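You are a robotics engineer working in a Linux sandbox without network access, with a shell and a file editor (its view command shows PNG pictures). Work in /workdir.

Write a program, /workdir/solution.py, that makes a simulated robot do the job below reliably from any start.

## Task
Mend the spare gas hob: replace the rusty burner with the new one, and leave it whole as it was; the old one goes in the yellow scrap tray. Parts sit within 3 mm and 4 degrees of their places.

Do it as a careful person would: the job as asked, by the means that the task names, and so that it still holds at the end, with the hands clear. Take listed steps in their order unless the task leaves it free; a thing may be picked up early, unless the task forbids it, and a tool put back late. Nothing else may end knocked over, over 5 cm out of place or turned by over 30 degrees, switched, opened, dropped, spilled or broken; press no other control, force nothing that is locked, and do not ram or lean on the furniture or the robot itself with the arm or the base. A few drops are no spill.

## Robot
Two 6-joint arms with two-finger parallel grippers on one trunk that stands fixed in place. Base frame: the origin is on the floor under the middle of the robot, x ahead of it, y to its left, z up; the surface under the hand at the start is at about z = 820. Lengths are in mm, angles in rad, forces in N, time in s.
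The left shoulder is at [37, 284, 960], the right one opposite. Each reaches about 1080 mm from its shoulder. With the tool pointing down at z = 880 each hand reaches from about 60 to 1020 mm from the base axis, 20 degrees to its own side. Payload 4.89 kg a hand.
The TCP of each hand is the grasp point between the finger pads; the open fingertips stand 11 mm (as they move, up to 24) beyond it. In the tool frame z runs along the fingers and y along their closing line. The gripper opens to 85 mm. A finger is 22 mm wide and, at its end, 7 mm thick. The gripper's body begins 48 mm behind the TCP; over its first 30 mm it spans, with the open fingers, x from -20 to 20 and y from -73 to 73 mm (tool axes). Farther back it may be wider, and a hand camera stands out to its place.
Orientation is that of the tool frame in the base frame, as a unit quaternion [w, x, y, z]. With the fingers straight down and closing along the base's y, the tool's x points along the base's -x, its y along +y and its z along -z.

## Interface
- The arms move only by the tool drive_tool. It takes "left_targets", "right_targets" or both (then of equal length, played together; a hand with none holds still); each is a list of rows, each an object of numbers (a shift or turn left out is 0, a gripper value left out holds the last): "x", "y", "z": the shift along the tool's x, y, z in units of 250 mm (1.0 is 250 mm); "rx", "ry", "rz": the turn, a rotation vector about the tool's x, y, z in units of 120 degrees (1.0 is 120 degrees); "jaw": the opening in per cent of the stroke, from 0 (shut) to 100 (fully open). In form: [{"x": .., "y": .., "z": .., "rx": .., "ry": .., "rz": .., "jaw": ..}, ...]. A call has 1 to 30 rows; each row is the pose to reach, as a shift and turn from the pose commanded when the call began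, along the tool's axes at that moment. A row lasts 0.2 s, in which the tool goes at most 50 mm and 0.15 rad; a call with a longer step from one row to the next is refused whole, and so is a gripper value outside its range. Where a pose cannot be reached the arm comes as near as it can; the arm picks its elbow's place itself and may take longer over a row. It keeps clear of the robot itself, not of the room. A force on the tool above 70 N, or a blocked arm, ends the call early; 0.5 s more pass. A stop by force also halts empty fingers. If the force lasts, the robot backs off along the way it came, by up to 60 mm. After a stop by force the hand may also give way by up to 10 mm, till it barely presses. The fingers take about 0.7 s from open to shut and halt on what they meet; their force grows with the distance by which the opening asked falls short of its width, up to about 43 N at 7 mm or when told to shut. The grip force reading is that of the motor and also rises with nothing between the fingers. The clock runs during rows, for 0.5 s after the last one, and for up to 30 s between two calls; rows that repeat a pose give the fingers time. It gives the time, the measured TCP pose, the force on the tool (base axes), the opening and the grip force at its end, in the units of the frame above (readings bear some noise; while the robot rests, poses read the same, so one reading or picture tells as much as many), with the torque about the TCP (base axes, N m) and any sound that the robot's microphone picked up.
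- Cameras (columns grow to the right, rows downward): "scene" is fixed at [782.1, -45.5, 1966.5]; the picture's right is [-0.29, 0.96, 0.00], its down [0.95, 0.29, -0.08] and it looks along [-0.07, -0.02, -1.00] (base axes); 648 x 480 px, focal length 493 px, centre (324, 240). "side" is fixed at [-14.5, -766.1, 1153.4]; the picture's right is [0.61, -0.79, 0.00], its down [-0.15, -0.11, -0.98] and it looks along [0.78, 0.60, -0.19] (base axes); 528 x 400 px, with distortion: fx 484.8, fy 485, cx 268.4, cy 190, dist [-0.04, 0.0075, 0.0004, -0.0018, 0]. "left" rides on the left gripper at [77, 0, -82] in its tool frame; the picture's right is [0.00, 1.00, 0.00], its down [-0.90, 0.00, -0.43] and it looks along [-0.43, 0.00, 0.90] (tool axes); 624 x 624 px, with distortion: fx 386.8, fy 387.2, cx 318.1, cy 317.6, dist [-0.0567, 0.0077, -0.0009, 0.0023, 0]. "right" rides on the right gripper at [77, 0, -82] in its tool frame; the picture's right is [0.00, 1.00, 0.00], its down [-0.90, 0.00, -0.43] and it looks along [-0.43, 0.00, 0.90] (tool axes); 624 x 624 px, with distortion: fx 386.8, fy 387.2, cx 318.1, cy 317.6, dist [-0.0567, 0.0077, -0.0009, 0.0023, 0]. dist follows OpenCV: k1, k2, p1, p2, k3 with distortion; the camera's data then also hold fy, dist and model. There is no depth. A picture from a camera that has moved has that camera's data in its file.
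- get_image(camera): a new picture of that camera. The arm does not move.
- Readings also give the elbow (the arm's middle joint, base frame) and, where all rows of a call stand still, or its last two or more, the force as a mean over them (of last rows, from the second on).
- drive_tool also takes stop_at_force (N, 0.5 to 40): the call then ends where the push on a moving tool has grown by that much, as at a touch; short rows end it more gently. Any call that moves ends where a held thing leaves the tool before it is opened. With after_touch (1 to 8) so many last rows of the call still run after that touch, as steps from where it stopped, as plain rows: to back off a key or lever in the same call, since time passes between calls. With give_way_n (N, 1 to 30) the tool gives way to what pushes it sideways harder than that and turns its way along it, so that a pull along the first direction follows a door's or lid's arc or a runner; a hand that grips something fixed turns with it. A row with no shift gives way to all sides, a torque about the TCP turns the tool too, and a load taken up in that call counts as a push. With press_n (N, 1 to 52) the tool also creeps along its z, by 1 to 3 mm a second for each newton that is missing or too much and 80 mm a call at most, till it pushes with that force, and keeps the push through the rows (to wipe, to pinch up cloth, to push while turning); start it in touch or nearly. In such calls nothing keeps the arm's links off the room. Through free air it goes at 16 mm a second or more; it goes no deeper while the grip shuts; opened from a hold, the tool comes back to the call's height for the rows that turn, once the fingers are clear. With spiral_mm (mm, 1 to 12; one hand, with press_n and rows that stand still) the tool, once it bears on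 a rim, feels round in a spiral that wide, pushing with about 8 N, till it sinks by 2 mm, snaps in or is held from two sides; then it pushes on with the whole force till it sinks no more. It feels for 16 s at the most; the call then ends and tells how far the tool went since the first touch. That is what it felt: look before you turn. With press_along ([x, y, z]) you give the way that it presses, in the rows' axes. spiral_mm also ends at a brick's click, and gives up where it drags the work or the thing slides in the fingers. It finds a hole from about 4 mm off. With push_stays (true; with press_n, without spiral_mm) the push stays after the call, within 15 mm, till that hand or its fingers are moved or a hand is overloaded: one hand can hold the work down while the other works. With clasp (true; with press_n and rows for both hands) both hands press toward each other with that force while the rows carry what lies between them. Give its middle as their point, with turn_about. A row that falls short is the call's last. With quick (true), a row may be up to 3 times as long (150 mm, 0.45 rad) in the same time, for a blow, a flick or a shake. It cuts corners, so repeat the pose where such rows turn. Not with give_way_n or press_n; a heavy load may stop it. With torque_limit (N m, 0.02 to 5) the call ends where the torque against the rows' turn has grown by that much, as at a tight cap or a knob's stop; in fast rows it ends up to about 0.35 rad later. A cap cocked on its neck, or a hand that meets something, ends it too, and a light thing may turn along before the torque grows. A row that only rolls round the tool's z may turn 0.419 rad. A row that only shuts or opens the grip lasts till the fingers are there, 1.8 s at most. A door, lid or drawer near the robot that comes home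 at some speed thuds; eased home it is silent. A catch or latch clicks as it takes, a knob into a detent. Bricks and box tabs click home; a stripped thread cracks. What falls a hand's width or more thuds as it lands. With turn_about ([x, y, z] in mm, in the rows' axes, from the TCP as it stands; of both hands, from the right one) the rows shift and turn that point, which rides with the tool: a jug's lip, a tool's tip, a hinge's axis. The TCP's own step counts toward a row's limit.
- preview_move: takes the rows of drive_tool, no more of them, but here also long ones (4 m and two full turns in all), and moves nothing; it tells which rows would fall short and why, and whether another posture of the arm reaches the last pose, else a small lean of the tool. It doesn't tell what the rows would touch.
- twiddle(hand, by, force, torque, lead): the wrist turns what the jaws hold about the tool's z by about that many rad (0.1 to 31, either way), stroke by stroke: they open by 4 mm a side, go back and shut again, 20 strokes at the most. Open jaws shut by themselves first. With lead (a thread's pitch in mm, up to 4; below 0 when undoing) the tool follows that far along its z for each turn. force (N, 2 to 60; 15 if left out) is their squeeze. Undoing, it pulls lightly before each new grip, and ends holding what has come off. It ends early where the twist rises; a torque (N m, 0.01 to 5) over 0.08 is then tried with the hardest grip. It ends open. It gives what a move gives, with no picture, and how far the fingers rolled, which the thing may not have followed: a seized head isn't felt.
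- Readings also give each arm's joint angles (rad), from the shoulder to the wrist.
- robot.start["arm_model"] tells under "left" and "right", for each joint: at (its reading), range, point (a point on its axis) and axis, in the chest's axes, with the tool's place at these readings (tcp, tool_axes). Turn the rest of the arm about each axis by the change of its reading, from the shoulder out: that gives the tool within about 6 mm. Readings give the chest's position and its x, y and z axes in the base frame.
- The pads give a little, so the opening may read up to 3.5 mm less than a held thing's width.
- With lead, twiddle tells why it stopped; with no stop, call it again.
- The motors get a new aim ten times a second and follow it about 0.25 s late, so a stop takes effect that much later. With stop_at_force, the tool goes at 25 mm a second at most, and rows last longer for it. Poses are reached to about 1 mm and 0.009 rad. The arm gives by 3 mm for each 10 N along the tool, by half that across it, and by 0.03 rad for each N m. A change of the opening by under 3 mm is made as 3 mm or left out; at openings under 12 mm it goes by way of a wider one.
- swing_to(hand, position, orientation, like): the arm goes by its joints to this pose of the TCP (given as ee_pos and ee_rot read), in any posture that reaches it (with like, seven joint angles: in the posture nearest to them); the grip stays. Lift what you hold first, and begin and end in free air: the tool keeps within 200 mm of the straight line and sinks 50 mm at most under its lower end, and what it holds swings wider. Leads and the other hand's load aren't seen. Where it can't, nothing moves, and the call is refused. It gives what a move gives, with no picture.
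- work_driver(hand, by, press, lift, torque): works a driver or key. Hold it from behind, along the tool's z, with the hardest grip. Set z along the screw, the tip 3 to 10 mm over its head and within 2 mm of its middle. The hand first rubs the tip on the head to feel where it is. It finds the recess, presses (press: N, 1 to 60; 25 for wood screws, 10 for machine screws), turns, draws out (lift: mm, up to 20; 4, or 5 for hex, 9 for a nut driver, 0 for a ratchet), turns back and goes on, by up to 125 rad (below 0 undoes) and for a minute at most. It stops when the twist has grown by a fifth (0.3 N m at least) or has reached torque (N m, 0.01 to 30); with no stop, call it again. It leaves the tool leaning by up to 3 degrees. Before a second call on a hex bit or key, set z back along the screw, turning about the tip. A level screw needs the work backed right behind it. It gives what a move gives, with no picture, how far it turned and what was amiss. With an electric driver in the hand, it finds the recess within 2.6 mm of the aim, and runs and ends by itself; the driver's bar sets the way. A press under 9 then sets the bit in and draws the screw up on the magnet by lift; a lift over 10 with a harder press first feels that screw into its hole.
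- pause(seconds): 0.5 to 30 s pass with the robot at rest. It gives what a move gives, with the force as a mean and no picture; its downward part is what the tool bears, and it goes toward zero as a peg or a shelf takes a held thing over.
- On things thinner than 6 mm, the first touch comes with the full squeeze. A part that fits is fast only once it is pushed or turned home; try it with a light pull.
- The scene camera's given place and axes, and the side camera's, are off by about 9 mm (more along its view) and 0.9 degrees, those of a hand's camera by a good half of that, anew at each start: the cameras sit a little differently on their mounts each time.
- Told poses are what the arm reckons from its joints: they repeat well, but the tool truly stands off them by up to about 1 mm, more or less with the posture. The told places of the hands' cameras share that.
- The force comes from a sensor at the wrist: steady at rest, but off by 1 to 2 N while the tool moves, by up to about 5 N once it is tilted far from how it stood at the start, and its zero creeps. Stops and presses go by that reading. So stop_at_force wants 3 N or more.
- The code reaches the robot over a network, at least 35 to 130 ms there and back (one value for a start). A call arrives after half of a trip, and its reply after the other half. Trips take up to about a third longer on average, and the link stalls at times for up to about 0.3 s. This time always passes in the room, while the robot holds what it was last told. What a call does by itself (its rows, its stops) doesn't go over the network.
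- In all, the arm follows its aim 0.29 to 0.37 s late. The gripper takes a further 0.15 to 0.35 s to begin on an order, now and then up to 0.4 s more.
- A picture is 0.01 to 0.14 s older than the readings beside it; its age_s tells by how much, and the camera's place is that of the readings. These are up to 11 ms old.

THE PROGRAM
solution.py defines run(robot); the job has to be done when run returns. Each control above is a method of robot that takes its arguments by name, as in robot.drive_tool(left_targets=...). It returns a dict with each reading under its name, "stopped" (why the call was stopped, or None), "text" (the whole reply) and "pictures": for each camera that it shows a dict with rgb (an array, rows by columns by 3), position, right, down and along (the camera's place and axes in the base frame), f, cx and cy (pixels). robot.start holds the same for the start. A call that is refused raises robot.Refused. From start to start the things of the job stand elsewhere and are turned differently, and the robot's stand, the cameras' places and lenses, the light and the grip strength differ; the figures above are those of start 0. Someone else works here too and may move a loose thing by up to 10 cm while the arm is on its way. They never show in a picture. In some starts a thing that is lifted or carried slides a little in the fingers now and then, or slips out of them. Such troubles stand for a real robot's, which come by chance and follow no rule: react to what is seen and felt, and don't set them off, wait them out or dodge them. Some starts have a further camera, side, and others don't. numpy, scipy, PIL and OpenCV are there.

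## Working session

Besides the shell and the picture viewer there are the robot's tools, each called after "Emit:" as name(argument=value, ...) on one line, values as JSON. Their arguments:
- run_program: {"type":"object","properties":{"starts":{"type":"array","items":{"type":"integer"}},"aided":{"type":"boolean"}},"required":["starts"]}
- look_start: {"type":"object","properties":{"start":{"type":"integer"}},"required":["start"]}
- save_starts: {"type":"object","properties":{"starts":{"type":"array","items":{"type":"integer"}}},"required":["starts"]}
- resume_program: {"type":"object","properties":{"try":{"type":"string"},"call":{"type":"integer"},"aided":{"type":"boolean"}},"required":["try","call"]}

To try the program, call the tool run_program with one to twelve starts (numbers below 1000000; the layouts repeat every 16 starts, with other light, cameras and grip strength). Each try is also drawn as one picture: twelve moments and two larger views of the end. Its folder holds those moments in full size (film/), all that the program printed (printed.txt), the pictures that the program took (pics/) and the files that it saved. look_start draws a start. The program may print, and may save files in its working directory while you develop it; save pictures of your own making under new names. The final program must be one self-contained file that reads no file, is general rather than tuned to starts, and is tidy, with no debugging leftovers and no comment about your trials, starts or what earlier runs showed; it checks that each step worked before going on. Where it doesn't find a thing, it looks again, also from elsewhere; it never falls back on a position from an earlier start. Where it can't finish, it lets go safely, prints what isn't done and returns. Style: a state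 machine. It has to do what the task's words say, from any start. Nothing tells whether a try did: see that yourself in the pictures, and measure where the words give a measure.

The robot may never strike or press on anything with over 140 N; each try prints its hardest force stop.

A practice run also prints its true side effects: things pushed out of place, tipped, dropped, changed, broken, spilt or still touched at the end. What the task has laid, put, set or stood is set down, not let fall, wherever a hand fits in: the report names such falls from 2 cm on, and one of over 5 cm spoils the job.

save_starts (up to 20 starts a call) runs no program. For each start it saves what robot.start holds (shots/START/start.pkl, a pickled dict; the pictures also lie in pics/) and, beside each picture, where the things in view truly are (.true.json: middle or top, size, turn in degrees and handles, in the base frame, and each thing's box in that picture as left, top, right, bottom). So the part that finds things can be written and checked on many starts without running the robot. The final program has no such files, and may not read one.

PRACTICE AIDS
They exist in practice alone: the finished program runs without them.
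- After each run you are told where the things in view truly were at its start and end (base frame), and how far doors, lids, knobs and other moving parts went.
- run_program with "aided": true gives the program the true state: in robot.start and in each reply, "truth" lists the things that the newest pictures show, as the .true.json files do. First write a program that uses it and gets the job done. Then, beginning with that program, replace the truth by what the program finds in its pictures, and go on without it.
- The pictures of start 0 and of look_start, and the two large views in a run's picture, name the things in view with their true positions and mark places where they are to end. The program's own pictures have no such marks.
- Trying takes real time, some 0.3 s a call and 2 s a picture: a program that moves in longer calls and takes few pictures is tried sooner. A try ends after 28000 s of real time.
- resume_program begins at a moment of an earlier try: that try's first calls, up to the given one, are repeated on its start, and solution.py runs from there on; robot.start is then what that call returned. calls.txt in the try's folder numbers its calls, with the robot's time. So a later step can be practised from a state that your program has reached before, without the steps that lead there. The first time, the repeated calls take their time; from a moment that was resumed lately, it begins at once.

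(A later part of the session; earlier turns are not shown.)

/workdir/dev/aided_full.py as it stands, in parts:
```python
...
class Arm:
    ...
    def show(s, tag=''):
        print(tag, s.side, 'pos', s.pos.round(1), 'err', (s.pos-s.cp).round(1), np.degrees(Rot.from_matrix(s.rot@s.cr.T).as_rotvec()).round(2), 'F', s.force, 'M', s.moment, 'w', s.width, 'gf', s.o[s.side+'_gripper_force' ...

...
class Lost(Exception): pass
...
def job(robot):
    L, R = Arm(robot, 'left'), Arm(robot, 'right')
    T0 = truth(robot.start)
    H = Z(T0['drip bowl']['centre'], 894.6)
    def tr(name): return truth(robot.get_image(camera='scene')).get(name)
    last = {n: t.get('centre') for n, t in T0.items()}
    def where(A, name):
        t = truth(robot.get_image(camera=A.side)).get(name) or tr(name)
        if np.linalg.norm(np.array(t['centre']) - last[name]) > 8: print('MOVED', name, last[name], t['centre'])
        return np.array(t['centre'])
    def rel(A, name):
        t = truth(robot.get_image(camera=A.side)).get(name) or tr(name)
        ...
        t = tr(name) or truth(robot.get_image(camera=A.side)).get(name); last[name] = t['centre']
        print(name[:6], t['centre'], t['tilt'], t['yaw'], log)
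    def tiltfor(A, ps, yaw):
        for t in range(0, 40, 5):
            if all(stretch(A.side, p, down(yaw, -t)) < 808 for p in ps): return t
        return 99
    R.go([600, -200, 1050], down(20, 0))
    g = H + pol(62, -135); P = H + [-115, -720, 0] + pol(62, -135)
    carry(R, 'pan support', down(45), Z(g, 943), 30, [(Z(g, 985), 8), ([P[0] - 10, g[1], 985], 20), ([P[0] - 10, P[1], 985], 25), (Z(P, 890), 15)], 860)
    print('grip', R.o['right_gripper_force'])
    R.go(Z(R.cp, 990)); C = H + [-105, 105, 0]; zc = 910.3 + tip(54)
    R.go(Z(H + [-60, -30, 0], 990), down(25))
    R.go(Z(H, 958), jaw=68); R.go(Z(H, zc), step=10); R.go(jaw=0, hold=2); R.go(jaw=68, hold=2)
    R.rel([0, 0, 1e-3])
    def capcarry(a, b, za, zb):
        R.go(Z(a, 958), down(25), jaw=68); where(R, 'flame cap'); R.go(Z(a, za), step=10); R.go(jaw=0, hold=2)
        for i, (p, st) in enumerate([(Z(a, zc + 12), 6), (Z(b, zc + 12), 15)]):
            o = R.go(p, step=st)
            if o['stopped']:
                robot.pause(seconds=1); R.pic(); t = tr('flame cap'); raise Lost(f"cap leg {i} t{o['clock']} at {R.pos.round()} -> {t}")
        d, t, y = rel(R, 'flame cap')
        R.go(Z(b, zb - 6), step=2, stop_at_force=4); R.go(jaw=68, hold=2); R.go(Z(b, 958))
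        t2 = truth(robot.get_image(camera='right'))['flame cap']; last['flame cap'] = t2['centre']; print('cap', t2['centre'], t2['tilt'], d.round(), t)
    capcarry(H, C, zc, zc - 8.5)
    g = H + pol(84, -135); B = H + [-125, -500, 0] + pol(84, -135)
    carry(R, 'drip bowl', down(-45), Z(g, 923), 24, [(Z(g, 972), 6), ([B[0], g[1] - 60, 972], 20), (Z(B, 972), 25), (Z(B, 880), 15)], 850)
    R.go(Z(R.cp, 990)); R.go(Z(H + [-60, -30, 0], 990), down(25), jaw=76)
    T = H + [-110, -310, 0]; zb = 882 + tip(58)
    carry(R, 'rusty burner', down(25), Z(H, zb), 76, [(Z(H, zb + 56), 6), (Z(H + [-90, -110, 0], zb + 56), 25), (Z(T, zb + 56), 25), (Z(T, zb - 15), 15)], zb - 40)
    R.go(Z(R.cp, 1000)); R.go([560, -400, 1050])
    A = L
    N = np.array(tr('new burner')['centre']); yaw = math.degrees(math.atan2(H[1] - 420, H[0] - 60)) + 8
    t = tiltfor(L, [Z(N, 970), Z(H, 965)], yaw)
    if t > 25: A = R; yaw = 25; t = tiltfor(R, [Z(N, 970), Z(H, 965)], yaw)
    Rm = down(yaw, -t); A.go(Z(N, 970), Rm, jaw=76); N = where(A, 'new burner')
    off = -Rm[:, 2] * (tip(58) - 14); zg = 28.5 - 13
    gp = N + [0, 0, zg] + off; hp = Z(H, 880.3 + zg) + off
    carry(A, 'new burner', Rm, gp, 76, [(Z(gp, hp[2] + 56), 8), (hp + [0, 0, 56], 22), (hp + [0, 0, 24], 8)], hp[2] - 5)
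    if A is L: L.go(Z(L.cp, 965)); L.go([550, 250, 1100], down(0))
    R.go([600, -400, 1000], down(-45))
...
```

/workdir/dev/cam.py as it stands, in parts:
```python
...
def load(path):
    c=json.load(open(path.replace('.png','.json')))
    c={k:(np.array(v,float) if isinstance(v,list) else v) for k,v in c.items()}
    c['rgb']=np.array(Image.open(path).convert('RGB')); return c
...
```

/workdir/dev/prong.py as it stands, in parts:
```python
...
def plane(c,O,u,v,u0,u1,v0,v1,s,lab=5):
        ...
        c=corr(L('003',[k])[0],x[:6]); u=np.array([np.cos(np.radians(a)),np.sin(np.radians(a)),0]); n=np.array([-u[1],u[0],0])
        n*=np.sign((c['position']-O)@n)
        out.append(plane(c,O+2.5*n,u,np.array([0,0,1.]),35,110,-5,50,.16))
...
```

```bash
mkdir -p /workdir/dev/src; cd /workdir/dev/src; cat > a_geometry.py <<'EOF'
"""Replace the rusty burner of the spare gas hob and put the hob together again.

The things of the job are found by fitting their shapes to the edges and colours
in the pictures. A state machine then moves one part at a time (approach, grasp,
carry, set down, check), and picks each move from what it last saw, so a part that
has slipped or been moved is simply found and taken again.

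Lengths are in mm and angles in degrees. A pose is a 4 x 4 matrix; the helpers
also take stacks of poses.
"""
import itertools
import math
from dataclasses import dataclass, field
from enum import Enum, auto
from functools import cached_property, lru_cache

import cv2
import numpy as np
from numpy.linalg import inv, norm
from scipy.ndimage import maximum_filter1d
from scipy.spatial.transform import Rotation

RANDOM = np.random.default_rng(0)
X, Y, Z = np.eye(3)


# ---------------------------------------------------------------------------- poses

def pose(shift=(0, 0, 0), turn=(0, 0, 0)):
    """The pose with this position and this rotation vector."""
    shift, turn = np.broadcast_arrays(np.asarray(shift, float), np.asarray(turn, float))
    matrix = np.zeros(shift.shape[:-1] + (4, 4))
    rotation = Rotation.from_rotvec(np.radians(turn).reshape(-1, 3)).as_matrix()
    matrix[..., :3, :3] = rotation.reshape(shift.shape + (3,))
    matrix[..., :3, 3] = shift
    matrix[..., 3, 3] = 1
    return matrix


def turned(axis, angle):
    return pose(turn=np.multiply.outer(angle, axis))


def shifted(axis, length):
    return pose(np.multiply.outer(length, axis))


def apply(poses, points):
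    return points @ np.swapaxes(poses[..., :3, :3], -1, -2) + poses[..., None, :3, 3]


def position(poses):
    return poses[..., :3, 3]


def placed(poses, point):
    """The same orientation at another position."""
    return pose(point - position(poses)) @ poses


def tilt(poses):
    return np.degrees(np.arccos(np.clip(poses[..., 2, 2], -1, 1)))


def heading(poses):
    """The turn about the vertical that is left when the tilt is taken out."""
    return np.degrees(np.arctan2(poses[..., 1, 0] - poses[..., 0, 1], poses[..., 0, 0] + poses[..., 1, 1]))


def wrap(angle, period=360):
    return (angle + period / 2) % period - period / 2


def rotation_vector(poses):
    return np.degrees(Rotation.from_matrix(poses[..., :3, :3]).as_rotvec())


def difference(first, second):
    """How far apart two poses are: (distance, angle)."""
    step = inv(first) @ second
    return norm(position(step)), norm(rotation_vector(step))


def unit(vectors):
    return vectors / np.maximum(norm(vectors, axis=-1, keepdims=True), 1e-9)


def grid(*axes):
    return np.stack(np.meshgrid(*axes, indexing="ij"), -1).reshape(-1, len(axes)).astype(float)


def sphere(count):
    """Directions spread evenly over a sphere."""
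    height = 1 - (2 * np.arange(count) + 1) / count
    angle = np.arange(count) * math.pi * (3 - math.sqrt(5))
    ring = np.sqrt(1 - height ** 2)
    return np.stack([ring * np.cos(angle), ring * np.sin(angle), height], -1)


# --------------------------------------------------------------------------- shapes
# A solid is a function that gives the signed distance of points from its surface.
# An edge is an array of rows (point, tangent, normal); the normal is zero on a
# crease, and on a round wall it tells from where the point lies on the outline.

def outline(corners, cell=0.25, pad=30):
    """Signed distance from a polygon in the plane."""
    corners = np.array(corners, float)
    low, high = corners.min(0) - pad, corners.max(0) + pad
    inside = np.zeros(((high - low) / cell + 2).astype(int)[::-1], np.uint8)
    cv2.fillPoly(inside, [np.round((corners - low) / cell).astype(np.int32)], 1)
    table = cell * (cv2.distanceTransform(1 - inside, cv2.DIST_L2, 0) - cv2.distanceTransform(inside, cv2.DIST_L2, 0))

    def distance(u, v):
        near_u, near_v = np.clip(u, low[0], high[0]), np.clip(v, low[1], high[1])
        found = table[((near_v - low[1]) / cell + 0.5).astype(int), ((near_u - low[0]) / cell + 0.5).astype(int)]
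        return found + 0.7 * np.hypot(u - near_u, v - near_v)
    return distance


def revolved(profile):
    section = outline(profile)
    return lambda p: section(np.hypot(p[..., 0], p[..., 1]), p[..., 2])


def box(low, high):
    middle, half = np.add(low, high) / 2, np.subtract(high, low) / 2

    def distance(p):
        beyond = np.abs(p - middle) - half
        return norm(np.maximum(beyond, 0), axis=-1) + np.minimum(beyond.max(-1), 0)
    return distance


def union(*solids):
    return lambda p: np.min([solid(p) for solid in solids], 0)


def without(solid, hollow):
    return lambda p: np.maximum(solid(p), -hollow(p))


def circle(radius, height, step=4):
    angle = np.linspace(0, 2 * math.pi, max(24, round(2 * math.pi * radius / step)), endpoint=False)
    outward = np.outer(np.cos(angle), X) + np.outer(np.sin(angle), Y)
    return np.stack([radius * outward + height * Z, np.cross(Z, outward), 0 * outward], 1)


def wall(radius, low, high):
    rings = np.concatenate([circle(radius, z, radius / 12) for z in np.arange(low + 1.5, high - 1, 2.5)])
    return np.stack([rings[:, 0], 0 * rings[:, 0] + Z, np.cross(rings[:, 1], Z)], 1)


def lines(*corners, step=4, inset=2):
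    rows = []
    for start, end in zip(np.array(corners, float), np.array(corners[1:], float)):
        length, tangent = norm(end - start), unit(end - start)
        rows += [(start + s * tangent, tangent, 0 * Z) for s in np.arange(inset, length - inset + 0.1, step)]
    return np.array(rows)


def rectangle(half_x, half_y, height, **spacing):
    return lines(*[(a * half_x, b * half_y, height) for a, b in ((1, 1), (-1, 1), (-1, -1), (1, -1), (1, 1))], **spacing)


def hidden(solid, points, toward, length):
    """Whether the solid lies on the rays that leave the points in these directions."""
    steps = np.concatenate([np.arange(1.5, 12, 1.5), np.arange(12, length, 2.5)])
    return solid(points[:, None] + steps[:, None] * toward[..., None, :]).min(1) < -0.45


SIGHT_LINES = sphere(150)


@dataclass
class Grip:
    """A place where a part is held, with the fingers closing along one of its radii."""
    radius: float
    height: float
    width: float
    depths: tuple
    leans: range
    cost: float = 0.0


class Shape:
    """The form and the colour of a thing, with its origin at the middle of its height.

    The measures are given from the hob's top for its parts, so that `seat` tells
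    how high a part's origin is when it is in its place. `period` is the turn after
    which the thing looks the same again, and 0 for a round one.
    """

    def __init__(self, solid, edges, half, heights, colour, period=0, grips=()):
        self.seat = sum(heights) / 2
        self.half = np.array([*np.broadcast_to(half, 2), heights[1] - self.seat])
        self.distance = lambda points: solid(points + self.seat * Z)
        self.edges = np.concatenate(edges) - np.array([self.seat * Z, 0 * Z, 0 * Z])
        self.colour, self.period, self.grips = colour, period, grips
        self.radius = norm(self.half)

    @cached_property
    def skin(self):
        """Points that cover the surface closely, in random order."""
        step = np.clip(self.radius / 40, 1.5, 3)
        points = grid(*[np.arange(-half - 1, half + step, step) for half in self.half])
        points = points[np.abs(self.distance(points)) < 0.6 * step]
        slope = np.stack([self.distance(points + 0.5 * a) - self.distance(points - 0.5 * a) for a in (X, Y, Z)], -1)
        return RANDOM.permutation(points - unit(slope) * self.distance(points)[:, None])

    @cached_property
    def templates(self):
        """For each line of sight, a sample of the edges and of the surface seen along it."""
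        edges, patches = [], []
        for sight in SIGHT_LINES:
            rows = self.edges[np.abs(self.edges[:, 2] @ sight) < 0.045]
            for found, kept, points, count in ((edges, rows, rows[:, 0], 72), (patches, self.skin[:120], self.skin[:120], 24)):
                seen = ~hidden(self.distance, points, sight, min(self.radius, 60) * 1.5)
                choice = kept[seen] if seen.any() else kept
                found.append(choice[np.linspace(0, len(choice) - 1, count).astype(int)])
        return np.array(edges, np.float32), np.array(patches, np.float32)


def burner_shape(colour):
    profile = [(0, -43), (11.3, -43), (11.3, -25), (40, -25), (40, -21), (28, -21), (29, -17), (29, 14.2),
               (20, 14.2), (20, 8.2), (0, 8.2)]
    edges = [circle(r, z, 3) for r, z in ((11.3, -43), (40, -25), (40, -21), (29, 14.2), (20, 14.2))]
    grips = (Grip(0, 2, 58, (17, 11, 5), range(-135, 136, 15)), Grip(0, -36, 22.6, (7, 3), range(105, 256, 15), 6))
    return Shape(revolved(profile), edges + [wall(29, -17, 14.2), wall(11.3, -43, -25)], 40, (-43, 14.2), colour, 0, grips)


def cap_shape():
    profile = [(0, 8.6), (19, 8.6), (19, 14.3), (27, 14.3), (27, 22), (19, 23.7), (9, 24.8), (0, 25)]
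    edges = [circle(r, z, 2.5) for r, z in ((19, 8.6), (27, 14.3), (27, 22))] + [wall(27, 14.3, 22)]
    grips = (Grip(0, 18.2, 54, (6, 3, 1.5), range(-180, 180, 15)),)
    return Shape(revolved(profile), edges, 27, (8.6, 25), "gold", 0, grips)


def bowl_shape():
    profile = [(33, -12), (65, -12), (67.6, 0), (86, 0), (86, 13), (82.2, 13), (82.2, 3), (65.3, 3), (62.6, -9), (33, -9)]
    edges = [circle(r, z, 6) for r, z in ((86, 0), (86, 13), (82.2, 13), (82.2, 3), (65.3, 3), (62.6, -9), (33, -9))]
    grips = (Grip(84, 8, 4, (4.2, 2.8, 1.5), range(-20, 21, 10)),)
    return Shape(revolved(profile), edges, 86, (-12, 13), "steel", 0, grips)


def support_shape():
    ring = [(89.2, 0), (96, 0), (96, 8), (89.2, 8)]
    prong = [(89, 8), (89, 27.5), (44, 34), (44, 41), (95, 41), (99, 37), (99, 8)]
    side = outline(prong)

    def prongs(p):
        along, across = np.abs(p[..., 0] + p[..., 1]) / math.sqrt(2), np.abs(p[..., 0] - p[..., 1]) / math.sqrt(2)
        flat, off = side(np.maximum(along, across), p[..., 2]), np.minimum(along, across) - 2.5
        return np.where((flat > 0) & (off > 0), np.hypot(flat, off), np.maximum(flat, off))

    faces = np.concatenate([lines(*[(r, y, z) for r, z in prong], step=6) for y in (-2.5, 2.5)])
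    edges = [circle(r, z, 7) for r, z in ring] + [faces @ turned(Z, 45 + 90 * k)[:3, :3].T for k in range(4)]
    grips = (Grip(71.5, 35.5, 55, (17, 11, 6), range(-45, 46, 15)),)
    return Shape(union(revolved(ring), prongs), edges, 96, (0, 41), "iron", 90, grips)


HOB_HALF, HOB_HEIGHT = 141, 74.6


def hob_shape():
    case = without(box((-HOB_HALF, -HOB_HALF, -HOB_HEIGHT), (HOB_HALF, HOB_HALF, 0)),
                   revolved([(-9, -45), (70, -45), (70, 60), (-9, 60)]))
    socket = revolved([(12.3, -46), (19.5, -46), (19.5, -25), (12.3, -25)])
    knob = box((-170, -95, -60), (-HOB_HALF, -45, -10))
    edges = [rectangle(HOB_HALF, HOB_HALF, 0, step=7, inset=6), circle(70, 0, 5), circle(19.5, -25), circle(12.3, -25)]
    return Shape(union(case, socket, knob), edges, (170, HOB_HALF), (-HOB_HEIGHT, 0), "red", 90)


def tray_shape():
    solid = without(box((-62.5, -75, 0), (62.5, 75, 30)), box((-55, -68, 4), (55, 68, 90)))
    return Shape(solid, [rectangle(62.5, 75, 30, inset=14)], (62.5, 75), (0, 30), "yellow", 180)


def block_shape():
    solid = without(box((-37.5, -37.5, 0), (37.5, 37.5, 24)), revolved([(-9, 6), (12.5, 6), (12.5, 60), (-9, 60)]))
    return Shape(solid, [rectangle(37.5, 37.5, 24), rectangle(37.5, 37.5, 0)], 37.5, (0, 24), "beech", 90)


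def leaflet_shape():
    side = outline([(-96.5, 0), (96.5, 0), (0, 265)], cell=1)
    face = lines((-96.5, -210, 2), (-96.5, 210, 2), (0, 210, 265), (0, -210, 265), (-96.5, -210, 2), step=10)
    return Shape(lambda p: np.maximum(side(p[..., 0], p[..., 2]), np.abs(p[..., 1]) - 210), [face],
                 (96.5, 210), (0, 265), "paper", 360)


# ------------------------------------------------------------------------- the hand

def fingertip(width):
    """How far the fingertips stand beyond the TCP at this opening."""
    return math.sqrt(57.15 ** 2 - (width / 2 - 4.9) ** 2) - 32.34


def finger_boxes(width):
    """Boxes (low, high) in the tool's frame that hold the fingers; the pads and their backs come first."""
    tip, inner = fingertip(width), width / 2
    one = np.array([((-10.5, inner, tip - 38), (10.5, inner + 6.8, tip)),
                    ((-7.5, inner + 6.8, tip - 40), (7.5, inner + 12.5, tip - 8)),
                    ((-19.5, inner + 1, tip - 58), (19.5, inner + 30, tip - 39)),
                    ((-19.5, 0, -80), (19.5, max(inner + 30, 63), -50))])
    return np.sort(np.stack([one, one * (1, -1, 1)], 1).reshape(-1, 2, 3), axis=1)


@lru_cache(maxsize=None)
def hand_points(width):
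    """Balls (centres, radii) that cover the hand with its camera and wrist, with some room to spare."""
    balls = [(0, 0, -112, 46), (0, 0, -150, 48), (0, 0, -195, 52), (0, 0, -245, 68), (0, 32, -95, 32), (0, -32, -95, 32),
             (45, 0, -112, 26), (84, 14, -96, 28), (84, -14, -96, 28)]
    for index, (low, high) in enumerate(finger_boxes(width)):
        step, spare = (5, 0) if index < 4 else (14, 4)
        points = grid(*[np.linspace(a, b, math.ceil((b - a) / step) + 1) for a, b in zip(low, high)])
        on_edge = (np.isclose(points, low) | np.isclose(points, high)).sum(1) >= (2 if index < 4 else 1)
        balls += [(*point, spare) for point in points[on_edge]]
    balls = np.array(balls, float)
    return balls[:, :3], balls[:, 3]
EOF
cat > b_vision.py <<'EOF'


# ------------------------------------------------------------------------- pictures

# Per colour, the bounds of log(red / green), of log(green / blue) and of the
# brightness (1 is white), each as (lowest, highest).
COLOURS = {
    "red": ((0.55, 3.0), (-0.25, 0.45), (0.05, 1.0)),
    "gold": ((0.08, 0.42), (0.6, 3.0), (0.08, 1.0)),
    "yellow": ((0.02, 0.33), (0.6, 3.0), (0.15, 1.0)),
    "beech": ((0.15, 0.45), (0.3, 0.9), (0.2, 1.0)),
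    "rust": ((0.35, 0.85), (0.25, 0.8), (0.05, 0.7)),
    "slate": ((-0.2, 0.05), (-0.25, 0.02), (0.05, 0.55)),
    "iron": ((-0.1, 0.1), (-0.12, 0.1), (0.0, 0.36)),
    "steel": ((-0.07, 0.07), (-0.07, 0.08), (0.3, 1.0)),
    "paper": ((-0.06, 0.1), (-0.04, 0.18), (0.3, 1.0)),
}


@dataclass
class Camera:
    """What has been learnt about a camera: how it really sits on its mount, and its colour cast."""
    name: str
    mount: np.ndarray = field(default_factory=pose)
    cast: np.ndarray = field(default_factory=lambda: np.zeros(2))


def sample(image, pixels):
    pixels = np.asarray(pixels, np.float32)
    found = cv2.remap(image, pixels.reshape(len(pixels), -1, 2), None, cv2.INTER_LINEAR)
    return found.reshape(pixels.shape[:-1] + image.shape[2:])


class View:
    """One picture, freed of distortion. For a hand's camera, `tool` and `width` tell where the fingers are."""

    def __init__(self, camera, picture, tool=None, width=None):
        self.camera, self.tool, self.width = camera, tool, width
        self.focal = np.array([picture["f"], picture.get("fy") or picture["f"]], np.float32)
        self.centre = np.array([picture["cx"], picture["cy"]], np.float32)
        self.rgb = np.ascontiguousarray(picture["rgb"], np.uint8)
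        self.valid = np.ones(self.rgb.shape[:2], np.uint8)
        if picture.get("dist") is not None:
            lens = np.array([[self.focal[0], 0, self.centre[0]], [0, self.focal[1], self.centre[1]], [0, 0, 1]], float)
            maps = cv2.initUndistortRectifyMap(lens, np.array(picture["dist"], float), None, lens,
                                               self.valid.shape[::-1], cv2.CV_32FC1)
            self.rgb = cv2.remap(self.rgb, *maps, cv2.INTER_CUBIC, borderMode=cv2.BORDER_REPLICATE)
            self.valid = cv2.remap(self.valid, *maps, cv2.INTER_NEAREST)
        axes = np.array([picture[key] for key in ("right", "down", "along")], float).T
        self.told = pose(picture["position"], np.degrees(Rotation.from_matrix(axes).as_rotvec()))
        self.maps = {}

    @property
    def pose(self):
        return self.told @ self.camera.mount

    def pixels(self, points):
        """Where points, given in the camera's frame, appear."""
        return points[..., :2] / np.maximum(points[..., 2:], 5) * self.focal + self.centre

    def scale(self, point):
        """Pixels per mm at this point."""
        return self.focal[0] / norm(point - position(self.pose))

    def cached(self, key, make):
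        key = (key, self.camera.mount.tobytes(), self.camera.cast.tobytes())
        if key not in self.maps:
            self.maps[key] = make()
        return self.maps[key]

    def unmasked(self):
        """1 where the picture shows something other than the hand's own fingers."""
        def make():
            mask = self.valid.copy()
            for low, high in finger_boxes(self.width) if self.tool is not None else ():
                corners = self.pixels(apply(inv(self.pose) @ self.tool, grid(*zip(low, high))))
                cv2.fillConvexPoly(mask, cv2.convexHull(corners.astype(np.int32)), 0)
            return cv2.erode(mask, np.ones((9, 9), np.uint8), borderValue=0).astype(np.float32)
        return self.cached("mask", make)

    @cached_property
    def tensor(self):
        """The colour gradient's tensor (xx, xy, yy), in units of the picture's grain."""
        image = cv2.GaussianBlur(np.sqrt(self.rgb.astype(np.float32) + 4), (0, 0), 0.8)
        across, down = cv2.Sobel(image, -1, 1, 0) / 8, cv2.Sobel(image, -1, 0, 1) / 8
        tensor = np.stack([(across * across).sum(-1), (across * down).sum(-1), (down * down).sum(-1)], -1)
        return tensor / np.float32(0.006 + 4 * np.median(tensor[..., 0] + tensor[..., 2]))

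    @cached_property
    def ridges(self):
        """Thin edges, as the cosine and sine of twice their normal's angle, weighted by their contrast."""
        xx, xy, yy = np.moveaxis(self.tensor, -1, 0)
        angle, energy = np.arctan2(2 * xy, xx - yy) / 2, xx + yy
        normal = np.stack([np.cos(angle), np.sin(angle)], -1)
        here = np.moveaxis(np.indices(energy.shape)[::-1], 0, -1)
        crest = (energy >= sample(energy, here + normal)) & (energy > sample(energy, here - normal))
        return np.stack([xx - yy, 2 * xy], -1) * (crest * energy / (energy + 1) ** 2)[..., None]

    def flow(self, blur):
        """The edges spread over about `blur` pixels."""
        blur = 1.3 ** round(math.log(max(blur, 0.8), 1.3))

        def make():
            spread = cv2.GaussianBlur(self.ridges * self.unmasked()[..., None], (0, 0), blur) * 2.5 * blur
            return spread / np.sqrt(1 + (spread ** 2).sum(-1, keepdims=True))
        return self.cached(blur, make)

    @cached_property
    def hues(self):
        image = cv2.GaussianBlur(self.rgb.astype(np.float32), (0, 0), 1.2)
        return np.dstack([-np.diff(np.log(image + 3), axis=-1), image.max(-1) / 255])

    def likeness(self, colour):
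        """How well each pixel has this colour, from 0 to 1."""
        def make():
            low, high = np.transpose(COLOURS[colour])
            hues = self.hues - (*self.camera.cast, 0)
            beyond = np.maximum(np.maximum(low - hues, hues - high), 0) / 0.05
            return (np.exp(-(beyond ** 2).sum(-1)) * self.unmasked()).astype(np.float32)
        return self.cached(colour, make)

    def project_edges(self, local, edges):
        """The pixels and image normals of edges whose shape has the pose `local` in the camera's frame."""
        at = self.pixels(apply(local, edges[..., 0, :]))
        along = unit(self.pixels(apply(local, edges[..., 0, :] + 0.5 * edges[..., 1, :])) - at)
        return at, np.stack([along[..., 1], -along[..., 0]], -1)

    def nearest_edges(self, at, normal, reach):
        """For each pixel, the offset along its normal to the best edge within reach, and that edge's weight."""
        offsets = np.arange(-reach - 0.25, reach + 0.3, 0.25)
        xx, xy, yy = np.moveaxis(sample(self.tensor, at[:, None] + offsets[:, None] * normal[:, None]), -1, 0)
        u, v = normal[:, :1], normal[:, 1:]
        across = np.maximum(xx * u * u + 2 * xy * u * v + yy * v * v, 0)
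        smooth = cv2.GaussianBlur(np.sqrt(across), (9, 1), 2, borderType=cv2.BORDER_REPLICATE)
        crest = (smooth > np.roll(smooth, 1, 1)) & (smooth >= np.roll(smooth, -1, 1)) & (np.abs(offsets) <= reach)
        weight = crest * across / (across + 1 + 4 * (xx + yy - across))
        best = (weight * across ** 0.15 * np.exp(-(offsets / reach) ** 2)).argmax(1)
        return offsets[best], weight[np.arange(len(at)), best]


# ------------------------------------------------------------------------ the world

@dataclass(eq=False)
class Body:
    name: str
    shape: Shape
    pose: np.ndarray = None

    def distance(self, points):
        result = norm(points - position(self.pose), axis=-1) - self.shape.radius
        near = result < 40
        result[near] = self.shape.distance(apply(inv(self.pose), points[near]))
        return result


class Relief:
    """A map of the heights of all that stands on the worktop, widened by a margin."""
    CELL, LOW, SIZE = 3.0, np.array([200.0, -1200.0]), (400, 800)

    def __init__(self, world, skip=(), margin=0):
        self.heights = np.full(self.SIZE, world.table, np.float32)
        for body in world.others(skip):
            skin = apply(body.pose, body.shape.skin)
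            np.maximum.at(self.heights, self.cells(skin), skin[:, 2])
        size = 2 * round(margin / self.CELL) + 1
        self.heights = cv2.dilate(self.heights, cv2.getStructuringElement(cv2.MORPH_ELLIPSE, (size, size)))

    def cells(self, points):
        index = np.clip(((points[..., :2] - self.LOW) / self.CELL).astype(int), 0, np.subtract(self.SIZE, 1))
        return index[..., 0], index[..., 1]

    def rise(self, points):
        """By how much each set of points has to be lifted to lie on top of everything."""
        return (self.heights[self.cells(points)] - points[..., 2]).max(-1)

    def rest(self, shape, poses, detail=200):
        """The poses, let down or lifted till the shape touches what is under it."""
        return shifted(Z, self.rise(apply(poses, shape.skin[:detail]))) @ poses


class World:
    """Where the things of the job are believed to be; a thing not yet found has no pose."""
    NOMINAL_TABLE = 820.0
    ROOM_BEHIND_HOB = 45

    def __init__(self):
        self.hob = Body("gas hob", hob_shape())
        self.tray = Body("scrap tray", tray_shape())
        self.leaflet = Body("leaflet", leaflet_shape())
        self.block = Body("wooden block", block_shape())
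        self.old = Body("rusty burner", burner_shape("rust"))
        self.new = Body("new burner", burner_shape("slate"))
        self.bowl = Body("drip bowl", bowl_shape())
        self.cap = Body("flame cap", cap_shape())
        self.support = Body("pan support", support_shape())
        self.parts = [self.old, self.new, self.bowl, self.cap, self.support]
        self.bodies = [self.hob, self.tray, self.leaflet, self.block] + self.parts

    @property
    def top(self):
        """The frame at the middle of the hob's top."""
        return self.hob.pose @ shifted(Z, -self.hob.shape.seat)

    @property
    def table(self):
        return self.NOMINAL_TABLE if self.hob.pose is None else position(self.top)[2] - HOB_HEIGHT

    def others(self, skip=()):
        return [body for body in self.bodies if body.pose is not None and body not in skip]

    def distance(self, points, skip=()):
        """Signed distance from the things, from the worktop and from the wall behind the hob."""
        found = [points[..., 2] - self.table] + [body.distance(points) for body in self.others(skip)]
        if self.hob.pose is not None:
            found.append(HOB_HALF + self.ROOM_BEHIND_HOB - (points - position(self.top)) @ self.top[:3, 0])
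        return np.min(found, 0)

    def clearance(self, tools, width, skip=()):
        """The room that the hand has at each of these poses."""
        centres, radii = hand_points(round(width))
        return (self.distance(apply(tools, centres), skip) - radii).min(-1)

    def in_sight(self, body, where, view, points):
        """Which of a body's points, were it at `where`, the view would show."""
        eye = position(view.pose)
        spots = apply(where, points)
        seen = sample(view.unmasked(), view.pixels(apply(inv(view.pose), spots))) > 0.9
        for other in [Body(body.name, body.shape, where)] + self.others([body]):
            toward, apart = unit(eye - spots), position(other.pose) - spots
            depth = (apart * toward).sum(-1)
            asked = seen & (norm(apart - np.maximum(depth, 0)[:, None] * toward, axis=-1) < other.shape.radius)
            if asked.any():
                length = min(depth[asked].max() + other.shape.radius, norm(eye - position(where)) * 0.8)
                seen[asked] = ~hidden(other.distance, spots[asked], toward[asked], length)
        return seen

    def edges_in_sight(self, body, where, view):
        edges = body.shape.edges
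        sight = unit(position(inv(where) @ view.pose) - edges[:, 0])
        edges = edges[(np.abs((sight * edges[:, 2]).sum(-1)) < 0.045) & (np.abs((sight * edges[:, 1]).sum(-1)) < 0.97)]
        return edges[self.in_sight(body, where, view, edges[:, 0])]


# ------------------------------------------------------------------ fitting shapes
# A freedom gives, for the three shifts and three turns of a thing, how far each may
# plausibly be from the guess.

FREE = np.array([20, 20, 20, 30, 30, 30.0])
FLAT = np.array([20, 20, 0.3, 0.1, 0.1, 30.0])
STANDING = np.array([20, 20, 5, 0.1, 0.1, 30.0])


def nudged(poses, steps, frame=None):
    """Poses changed by (shift, turn) along the axes of `frame`, or about their own origins."""
    frame = pose(position(poses)) if frame is None else frame
    return frame @ pose(steps[..., :3], steps[..., 3:]) @ inv(frame) @ poses


def match(shape, poses, views, blur):
    """A quick score for many poses: how well edges and colour agree, give or take `blur` mm."""
    scores = np.zeros(len(poses))
    edges, patches = shape.templates
    for view, first in itertools.product(views, range(0, len(poses), 4000)):
        some = slice(first, first + 4000)
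        local = (inv(view.pose) @ poses[some]).astype(np.float32)
        side = (position(inv(local)) @ SIGHT_LINES.T).argmax(1)
        at, normal = view.project_edges(local, edges[side])
        flow = sample(view.flow(blur * view.scale(position(poses).mean(0))), at)
        u, v = normal[..., 0], normal[..., 1]
        scores[some] += (flow[..., 0] * (u * u - v * v) + flow[..., 1] * 2 * u * v).mean(1)
        scores[some] += 0.5 * sample(view.likeness(shape.colour), view.pixels(apply(local, patches[side]))).mean(1)
    return scores


def climb(shape, seeds, views, freedom, blur, frame=None, keep=4):
    """The best few poses that a random uphill search reaches from the most promising seeds."""
    spread = np.minimum(freedom / freedom[[0, 0, 0, 4, 4, 4]].clip(10) * 4, 1)
    spread[3:] *= math.degrees(1.5 / shape.radius)
    poses, scores = seeds, match(shape, seeds, views, blur)
    for count in (48, 24, 12, keep):
        poses = poses[np.argsort(-scores)[:count]]
        for size in (1, 0.7, 0.5, 0.35):
            steps = RANDOM.normal(size=(len(poses), 30, 6)) * spread * blur * size
            steps[:, 0] = 0
            tries = nudged(poses[:, None], steps, frame)
            scores = match(shape, tries.reshape(-1, 4, 4), views, blur).reshape(len(poses), -1)
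            poses, scores = tries[np.arange(len(poses)), scores.argmax(1)], scores.max(1)
        blur = max(blur * 0.55, 0.6)
    return poses


def adjust(tracks, relative, freedom, reaches, start=None):
    """The unknowns that lay edges best on the pictures, by robust least squares.

    A track is (view, edges), and relative(unknowns) gives for each track the pose
    of its shape in the camera's frame. The reaches are in pixels.
    """
    def pixels(unknowns):
        return [view.pixels(apply(local, edges[:, 0])) for (view, edges), local in zip(tracks, relative(unknowns))]

    unknowns = np.zeros(len(freedom)) if start is None else start
    for reach in reaches:
        here = pixels(unknowns)
        moved = [pixels(unknowns + 0.01 * step) for step in np.eye(len(freedom))]
        stiffness, pull = np.diag(freedom ** -2.0), -unknowns / freedom ** 2
        for index, ((view, edges), local) in enumerate(zip(tracks, relative(unknowns))):
            if len(edges):
                at, normal = view.project_edges(local, edges)
                offset, weight = view.nearest_edges(at, normal, reach)
                weight = weight / (1 + (2.5 * offset / reach) ** 2)
                slopes = np.array([((other[index] - here[index]) * normal).sum(-1) / 0.01 for other in moved])
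                stiffness, pull = stiffness + (slopes * weight) @ slopes.T, pull + (slopes * weight) @ offset
        unknowns = unknowns + np.linalg.solve(stiffness, pull)
    return unknowns


def refine(world, body, guess, views, freedom, frame=None, riders=()):
    """The exact pose near a good guess. Riders are bodies that move with this one and help to find it."""
    links = [(other, inv(body.pose) @ other.pose) for other in riders] + [(body, pose())]
    pairs = [(view, other, link) for view in views for other, link in links]
    tracks = [(view, world.edges_in_sight(other, guess @ link, view)) for view, other, link in pairs]
    steps = adjust(tracks, lambda x: [inv(view.pose) @ nudged(guess, x, frame) @ link for view, _, link in pairs],
                   freedom, (4, 3, 3, 2.5, 2, 2, 2, 2))
    return nudged(guess, steps, frame)


def agreement(world, body, where, views):
    """From 0 to 1, how much of the edges and colour that the body would show at `where` is really there."""
    edges_found, edges_due, colour_found, colour_due = 0, 10, 0, 3
    for view in views:
        local = inv(view.pose) @ where
        edges = world.edges_in_sight(body, where, view)
        patches = body.shape.skin[:150][world.in_sight(body, where, view, body.shape.skin[:150])]
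        if len(edges) and len(patches):
            offset, weight = view.nearest_edges(*view.project_edges(local, edges), 2.5)
            edges_found += (np.minimum(weight * 1.5, 1) * np.exp(-(offset / 1.5) ** 2)).sum()
            colour_found += sample(view.likeness(body.shape.colour), view.pixels(apply(local, patches))).sum()
            edges_due, colour_due = edges_due + len(edges), colour_due + len(patches)
    return edges_found / edges_due * math.sqrt(colour_found / colour_due)


def best_fit(world, body, seeds, views, freedom, blur, frame=None):
    """(agreement, pose) of the best fit that grows from the seeds."""
    fits = [refine(world, body, guess, views, freedom, frame) for guess in climb(body.shape, seeds, views, freedom, blur, frame)]
    return max(((agreement(world, body, fit, views), fit) for fit in fits), key=lambda found: found[0])
EOF
cd /workdir/dev; cat > T.py <<'EOF'
"""dev helpers: load the sources as one module, load saved pictures, draw overlays"""
import glob, json, os, pickle, sys, time
_src = ''.join(open(f).read() for f in sorted(glob.glob('/workdir/dev/src/[a-y]_*.py')))
exec(compile(_src, 'ALL', 'exec'))
from PIL import Image
np.set_printoptions(precision=2, suppress=True, linewidth=200)
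def loadpic(path):
    c = json.load(open(path.replace('.png', '.json'))); c['rgb'] = np.array(Image.open(path).convert('RGB')); return c
def toolof(c):
    ax = np.array([c[k] for k in ('right', 'down', 'along')], float).T
    Rc = Rotation.from_matrix(ax).as_matrix(); a = math.atan2(0.43, 0.903)
    M = np.array([[0, 1, 0], [-math.cos(a), 0, -math.sin(a)], [-math.sin(a), 0, math.cos(a)]]).T
    T = np.eye(4); T[:3, :3] = Rc @ M.T; T[:3, 3] = np.array(c['position']) - T[:3, :3] @ [77, 0, -82]; return T
def loadview(path, cam, width=85):
    c = loadpic(path)
    return View(cam, c) if 'scene' in path or 'side' in path else View(cam, c, toolof(c), width)
def overlay(world, view, bodies=None, up=2, crop=None, poses=None):
    im = cv2.resize(view.rgb, None, fx=up, fy=up, interpolation=cv2.INTER_CUBIC)
    m = cv2.resize(view.unmasked(), None, fx=up, fy=up); cs, _ = cv2.findContours((m > .5).astype(np.uint8), cv2.RETR_LIST, cv2.CHAIN_APPROX_NONE)
    cv2.drawContours(im, cs, -1, (255, 0, 255), 1)
    for i, b in enumerate(bodies or world.others()):
        P = b.pose if poses is None else poses[i]
        e = world.edges_in_sight(b, P, view)
        if len(e) == 0: continue
        at, n = view.project_edges(inv(view.pose) @ P, e); o, w = view.nearest_edges(at, n, 2.5)
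        for p, oo, ww in zip(at, o, w):
            cv2.circle(im, tuple(int(round(x)) for x in ((p + .5) * up - .5) * 16), 16 + 4 * up, (0, 255, 0) if ww > .4 and abs(oo) < 1.3 else (0, 160, 255), -1, cv2.LINE_AA, 4)
    if crop is not None:
        c = view.pixels(apply(inv(view.pose), np.array([crop[0]], float)))[0] * up; r = crop[1] * view.scale(np.array(crop[0])) * up
        im = cv2.getRectSubPix(im, (int(2 * r), int(2 * r)), (float(c[0]), float(c[1])))
    return im if view.tool is None else im[::-1, ::-1]
def sheet(ims, out, cols=3, size=600):
    rows = (len(ims) + cols - 1) // cols; W = np.zeros((rows * size, min(cols, len(ims)) * size, 3), np.uint8)
    for i, im in enumerate(ims):
        if im.ndim == 2: im = np.dstack([np.clip(im * 255, 0, 255).astype(np.uint8)] * 3)
        k = size / max(im.shape[:2]); im = cv2.resize(np.ascontiguousarray(im), (int(im.shape[1] * k), int(im.shape[0] * k)), interpolation=cv2.INTER_AREA)
        W[i // cols * size:i // cols * size + im.shape[0], i % cols * size:i % cols * size + im.shape[1]] = im
    Image.fromarray(W).save(out)
def truths(n):
    out = {}
    for f in glob.glob(f'/workdir/shots/{n}/pics/*.true.json'):
        for t in json.load(open(f))['things']: out[t['name']] = t
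    return out
def setworld(w, n):
    t = truths(n); H = np.array(t['drip bowl']['centre']); H[2] = 894.6
    w.hob.pose = pose(H + Z * w.hob.shape.seat)
    for b in (w.old, w.bowl, w.cap, w.support): b.pose = pose(H + Z * b.shape.seat)
    for b, k in ((w.new, 'new burner'), (w.tray, 'scrap tray'), (w.block, 'wooden block'), (w.leaflet, 'gas hob leaflet')):
        b.pose = pose(t[k]['centre'], (0, 0, t[k]['yaw'] + 90)) if k in t else None
EOF
cat > t1.py <<'EOF'
from T import *
t=time.time(); w=World(); print(time.time()-t)
for b in w.bodies:
    t=time.time(); n=len(b.shape.skin); t1=time.time(); b.shape.templates; print(b.name,n,len(b.shape.edges),round(t1-t,2),round(time.time()-t1,2))
print(len(hand_points(60)[0]))
setworld(w,0); he=np.load('/tmp/he0.npy'); cam=Camera('right',pose(he[:3],np.degrees(he[3:6])))
for b in (w.hob,w.old,w.bowl,w.cap,w.support): b.pose=pose((.85,-.8,-.4))@b.pose
P='/workdir/runs/003_start0/pics/'
ims=[overlay(w,loadview(P+k+'_right.png',cam)) for k in ('003','030')]
ims.append(overlay(w,loadview('/workdir/runs/004_start0/pics/009_right.png',cam,4.8),[w.hob]))
ims.append(overlay(w,loadview('/workdir/runs/005_start0/pics/037_right.png',cam,53.6),[w.hob]))
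sheet(ims,'/tmp/o.png',2,800)
EOF
python t1.py
```

```text
0.025934696197509766
gas hob 31097 299 0.12 0.44
scrap tray 16330 112 0.02 0.19
leaflet 37428 140 0.06 0.05
wooden block 8814 144 0.01 0.14
rusty burner 7685 1720 0.01 0.1
new burner 7685 1720 0.0 0.1
drip bowl 7348 521 0.0 0.12
flame cap 2976 409 0.0 0.05
pan support 3500 532 0.01 0.22
457
```

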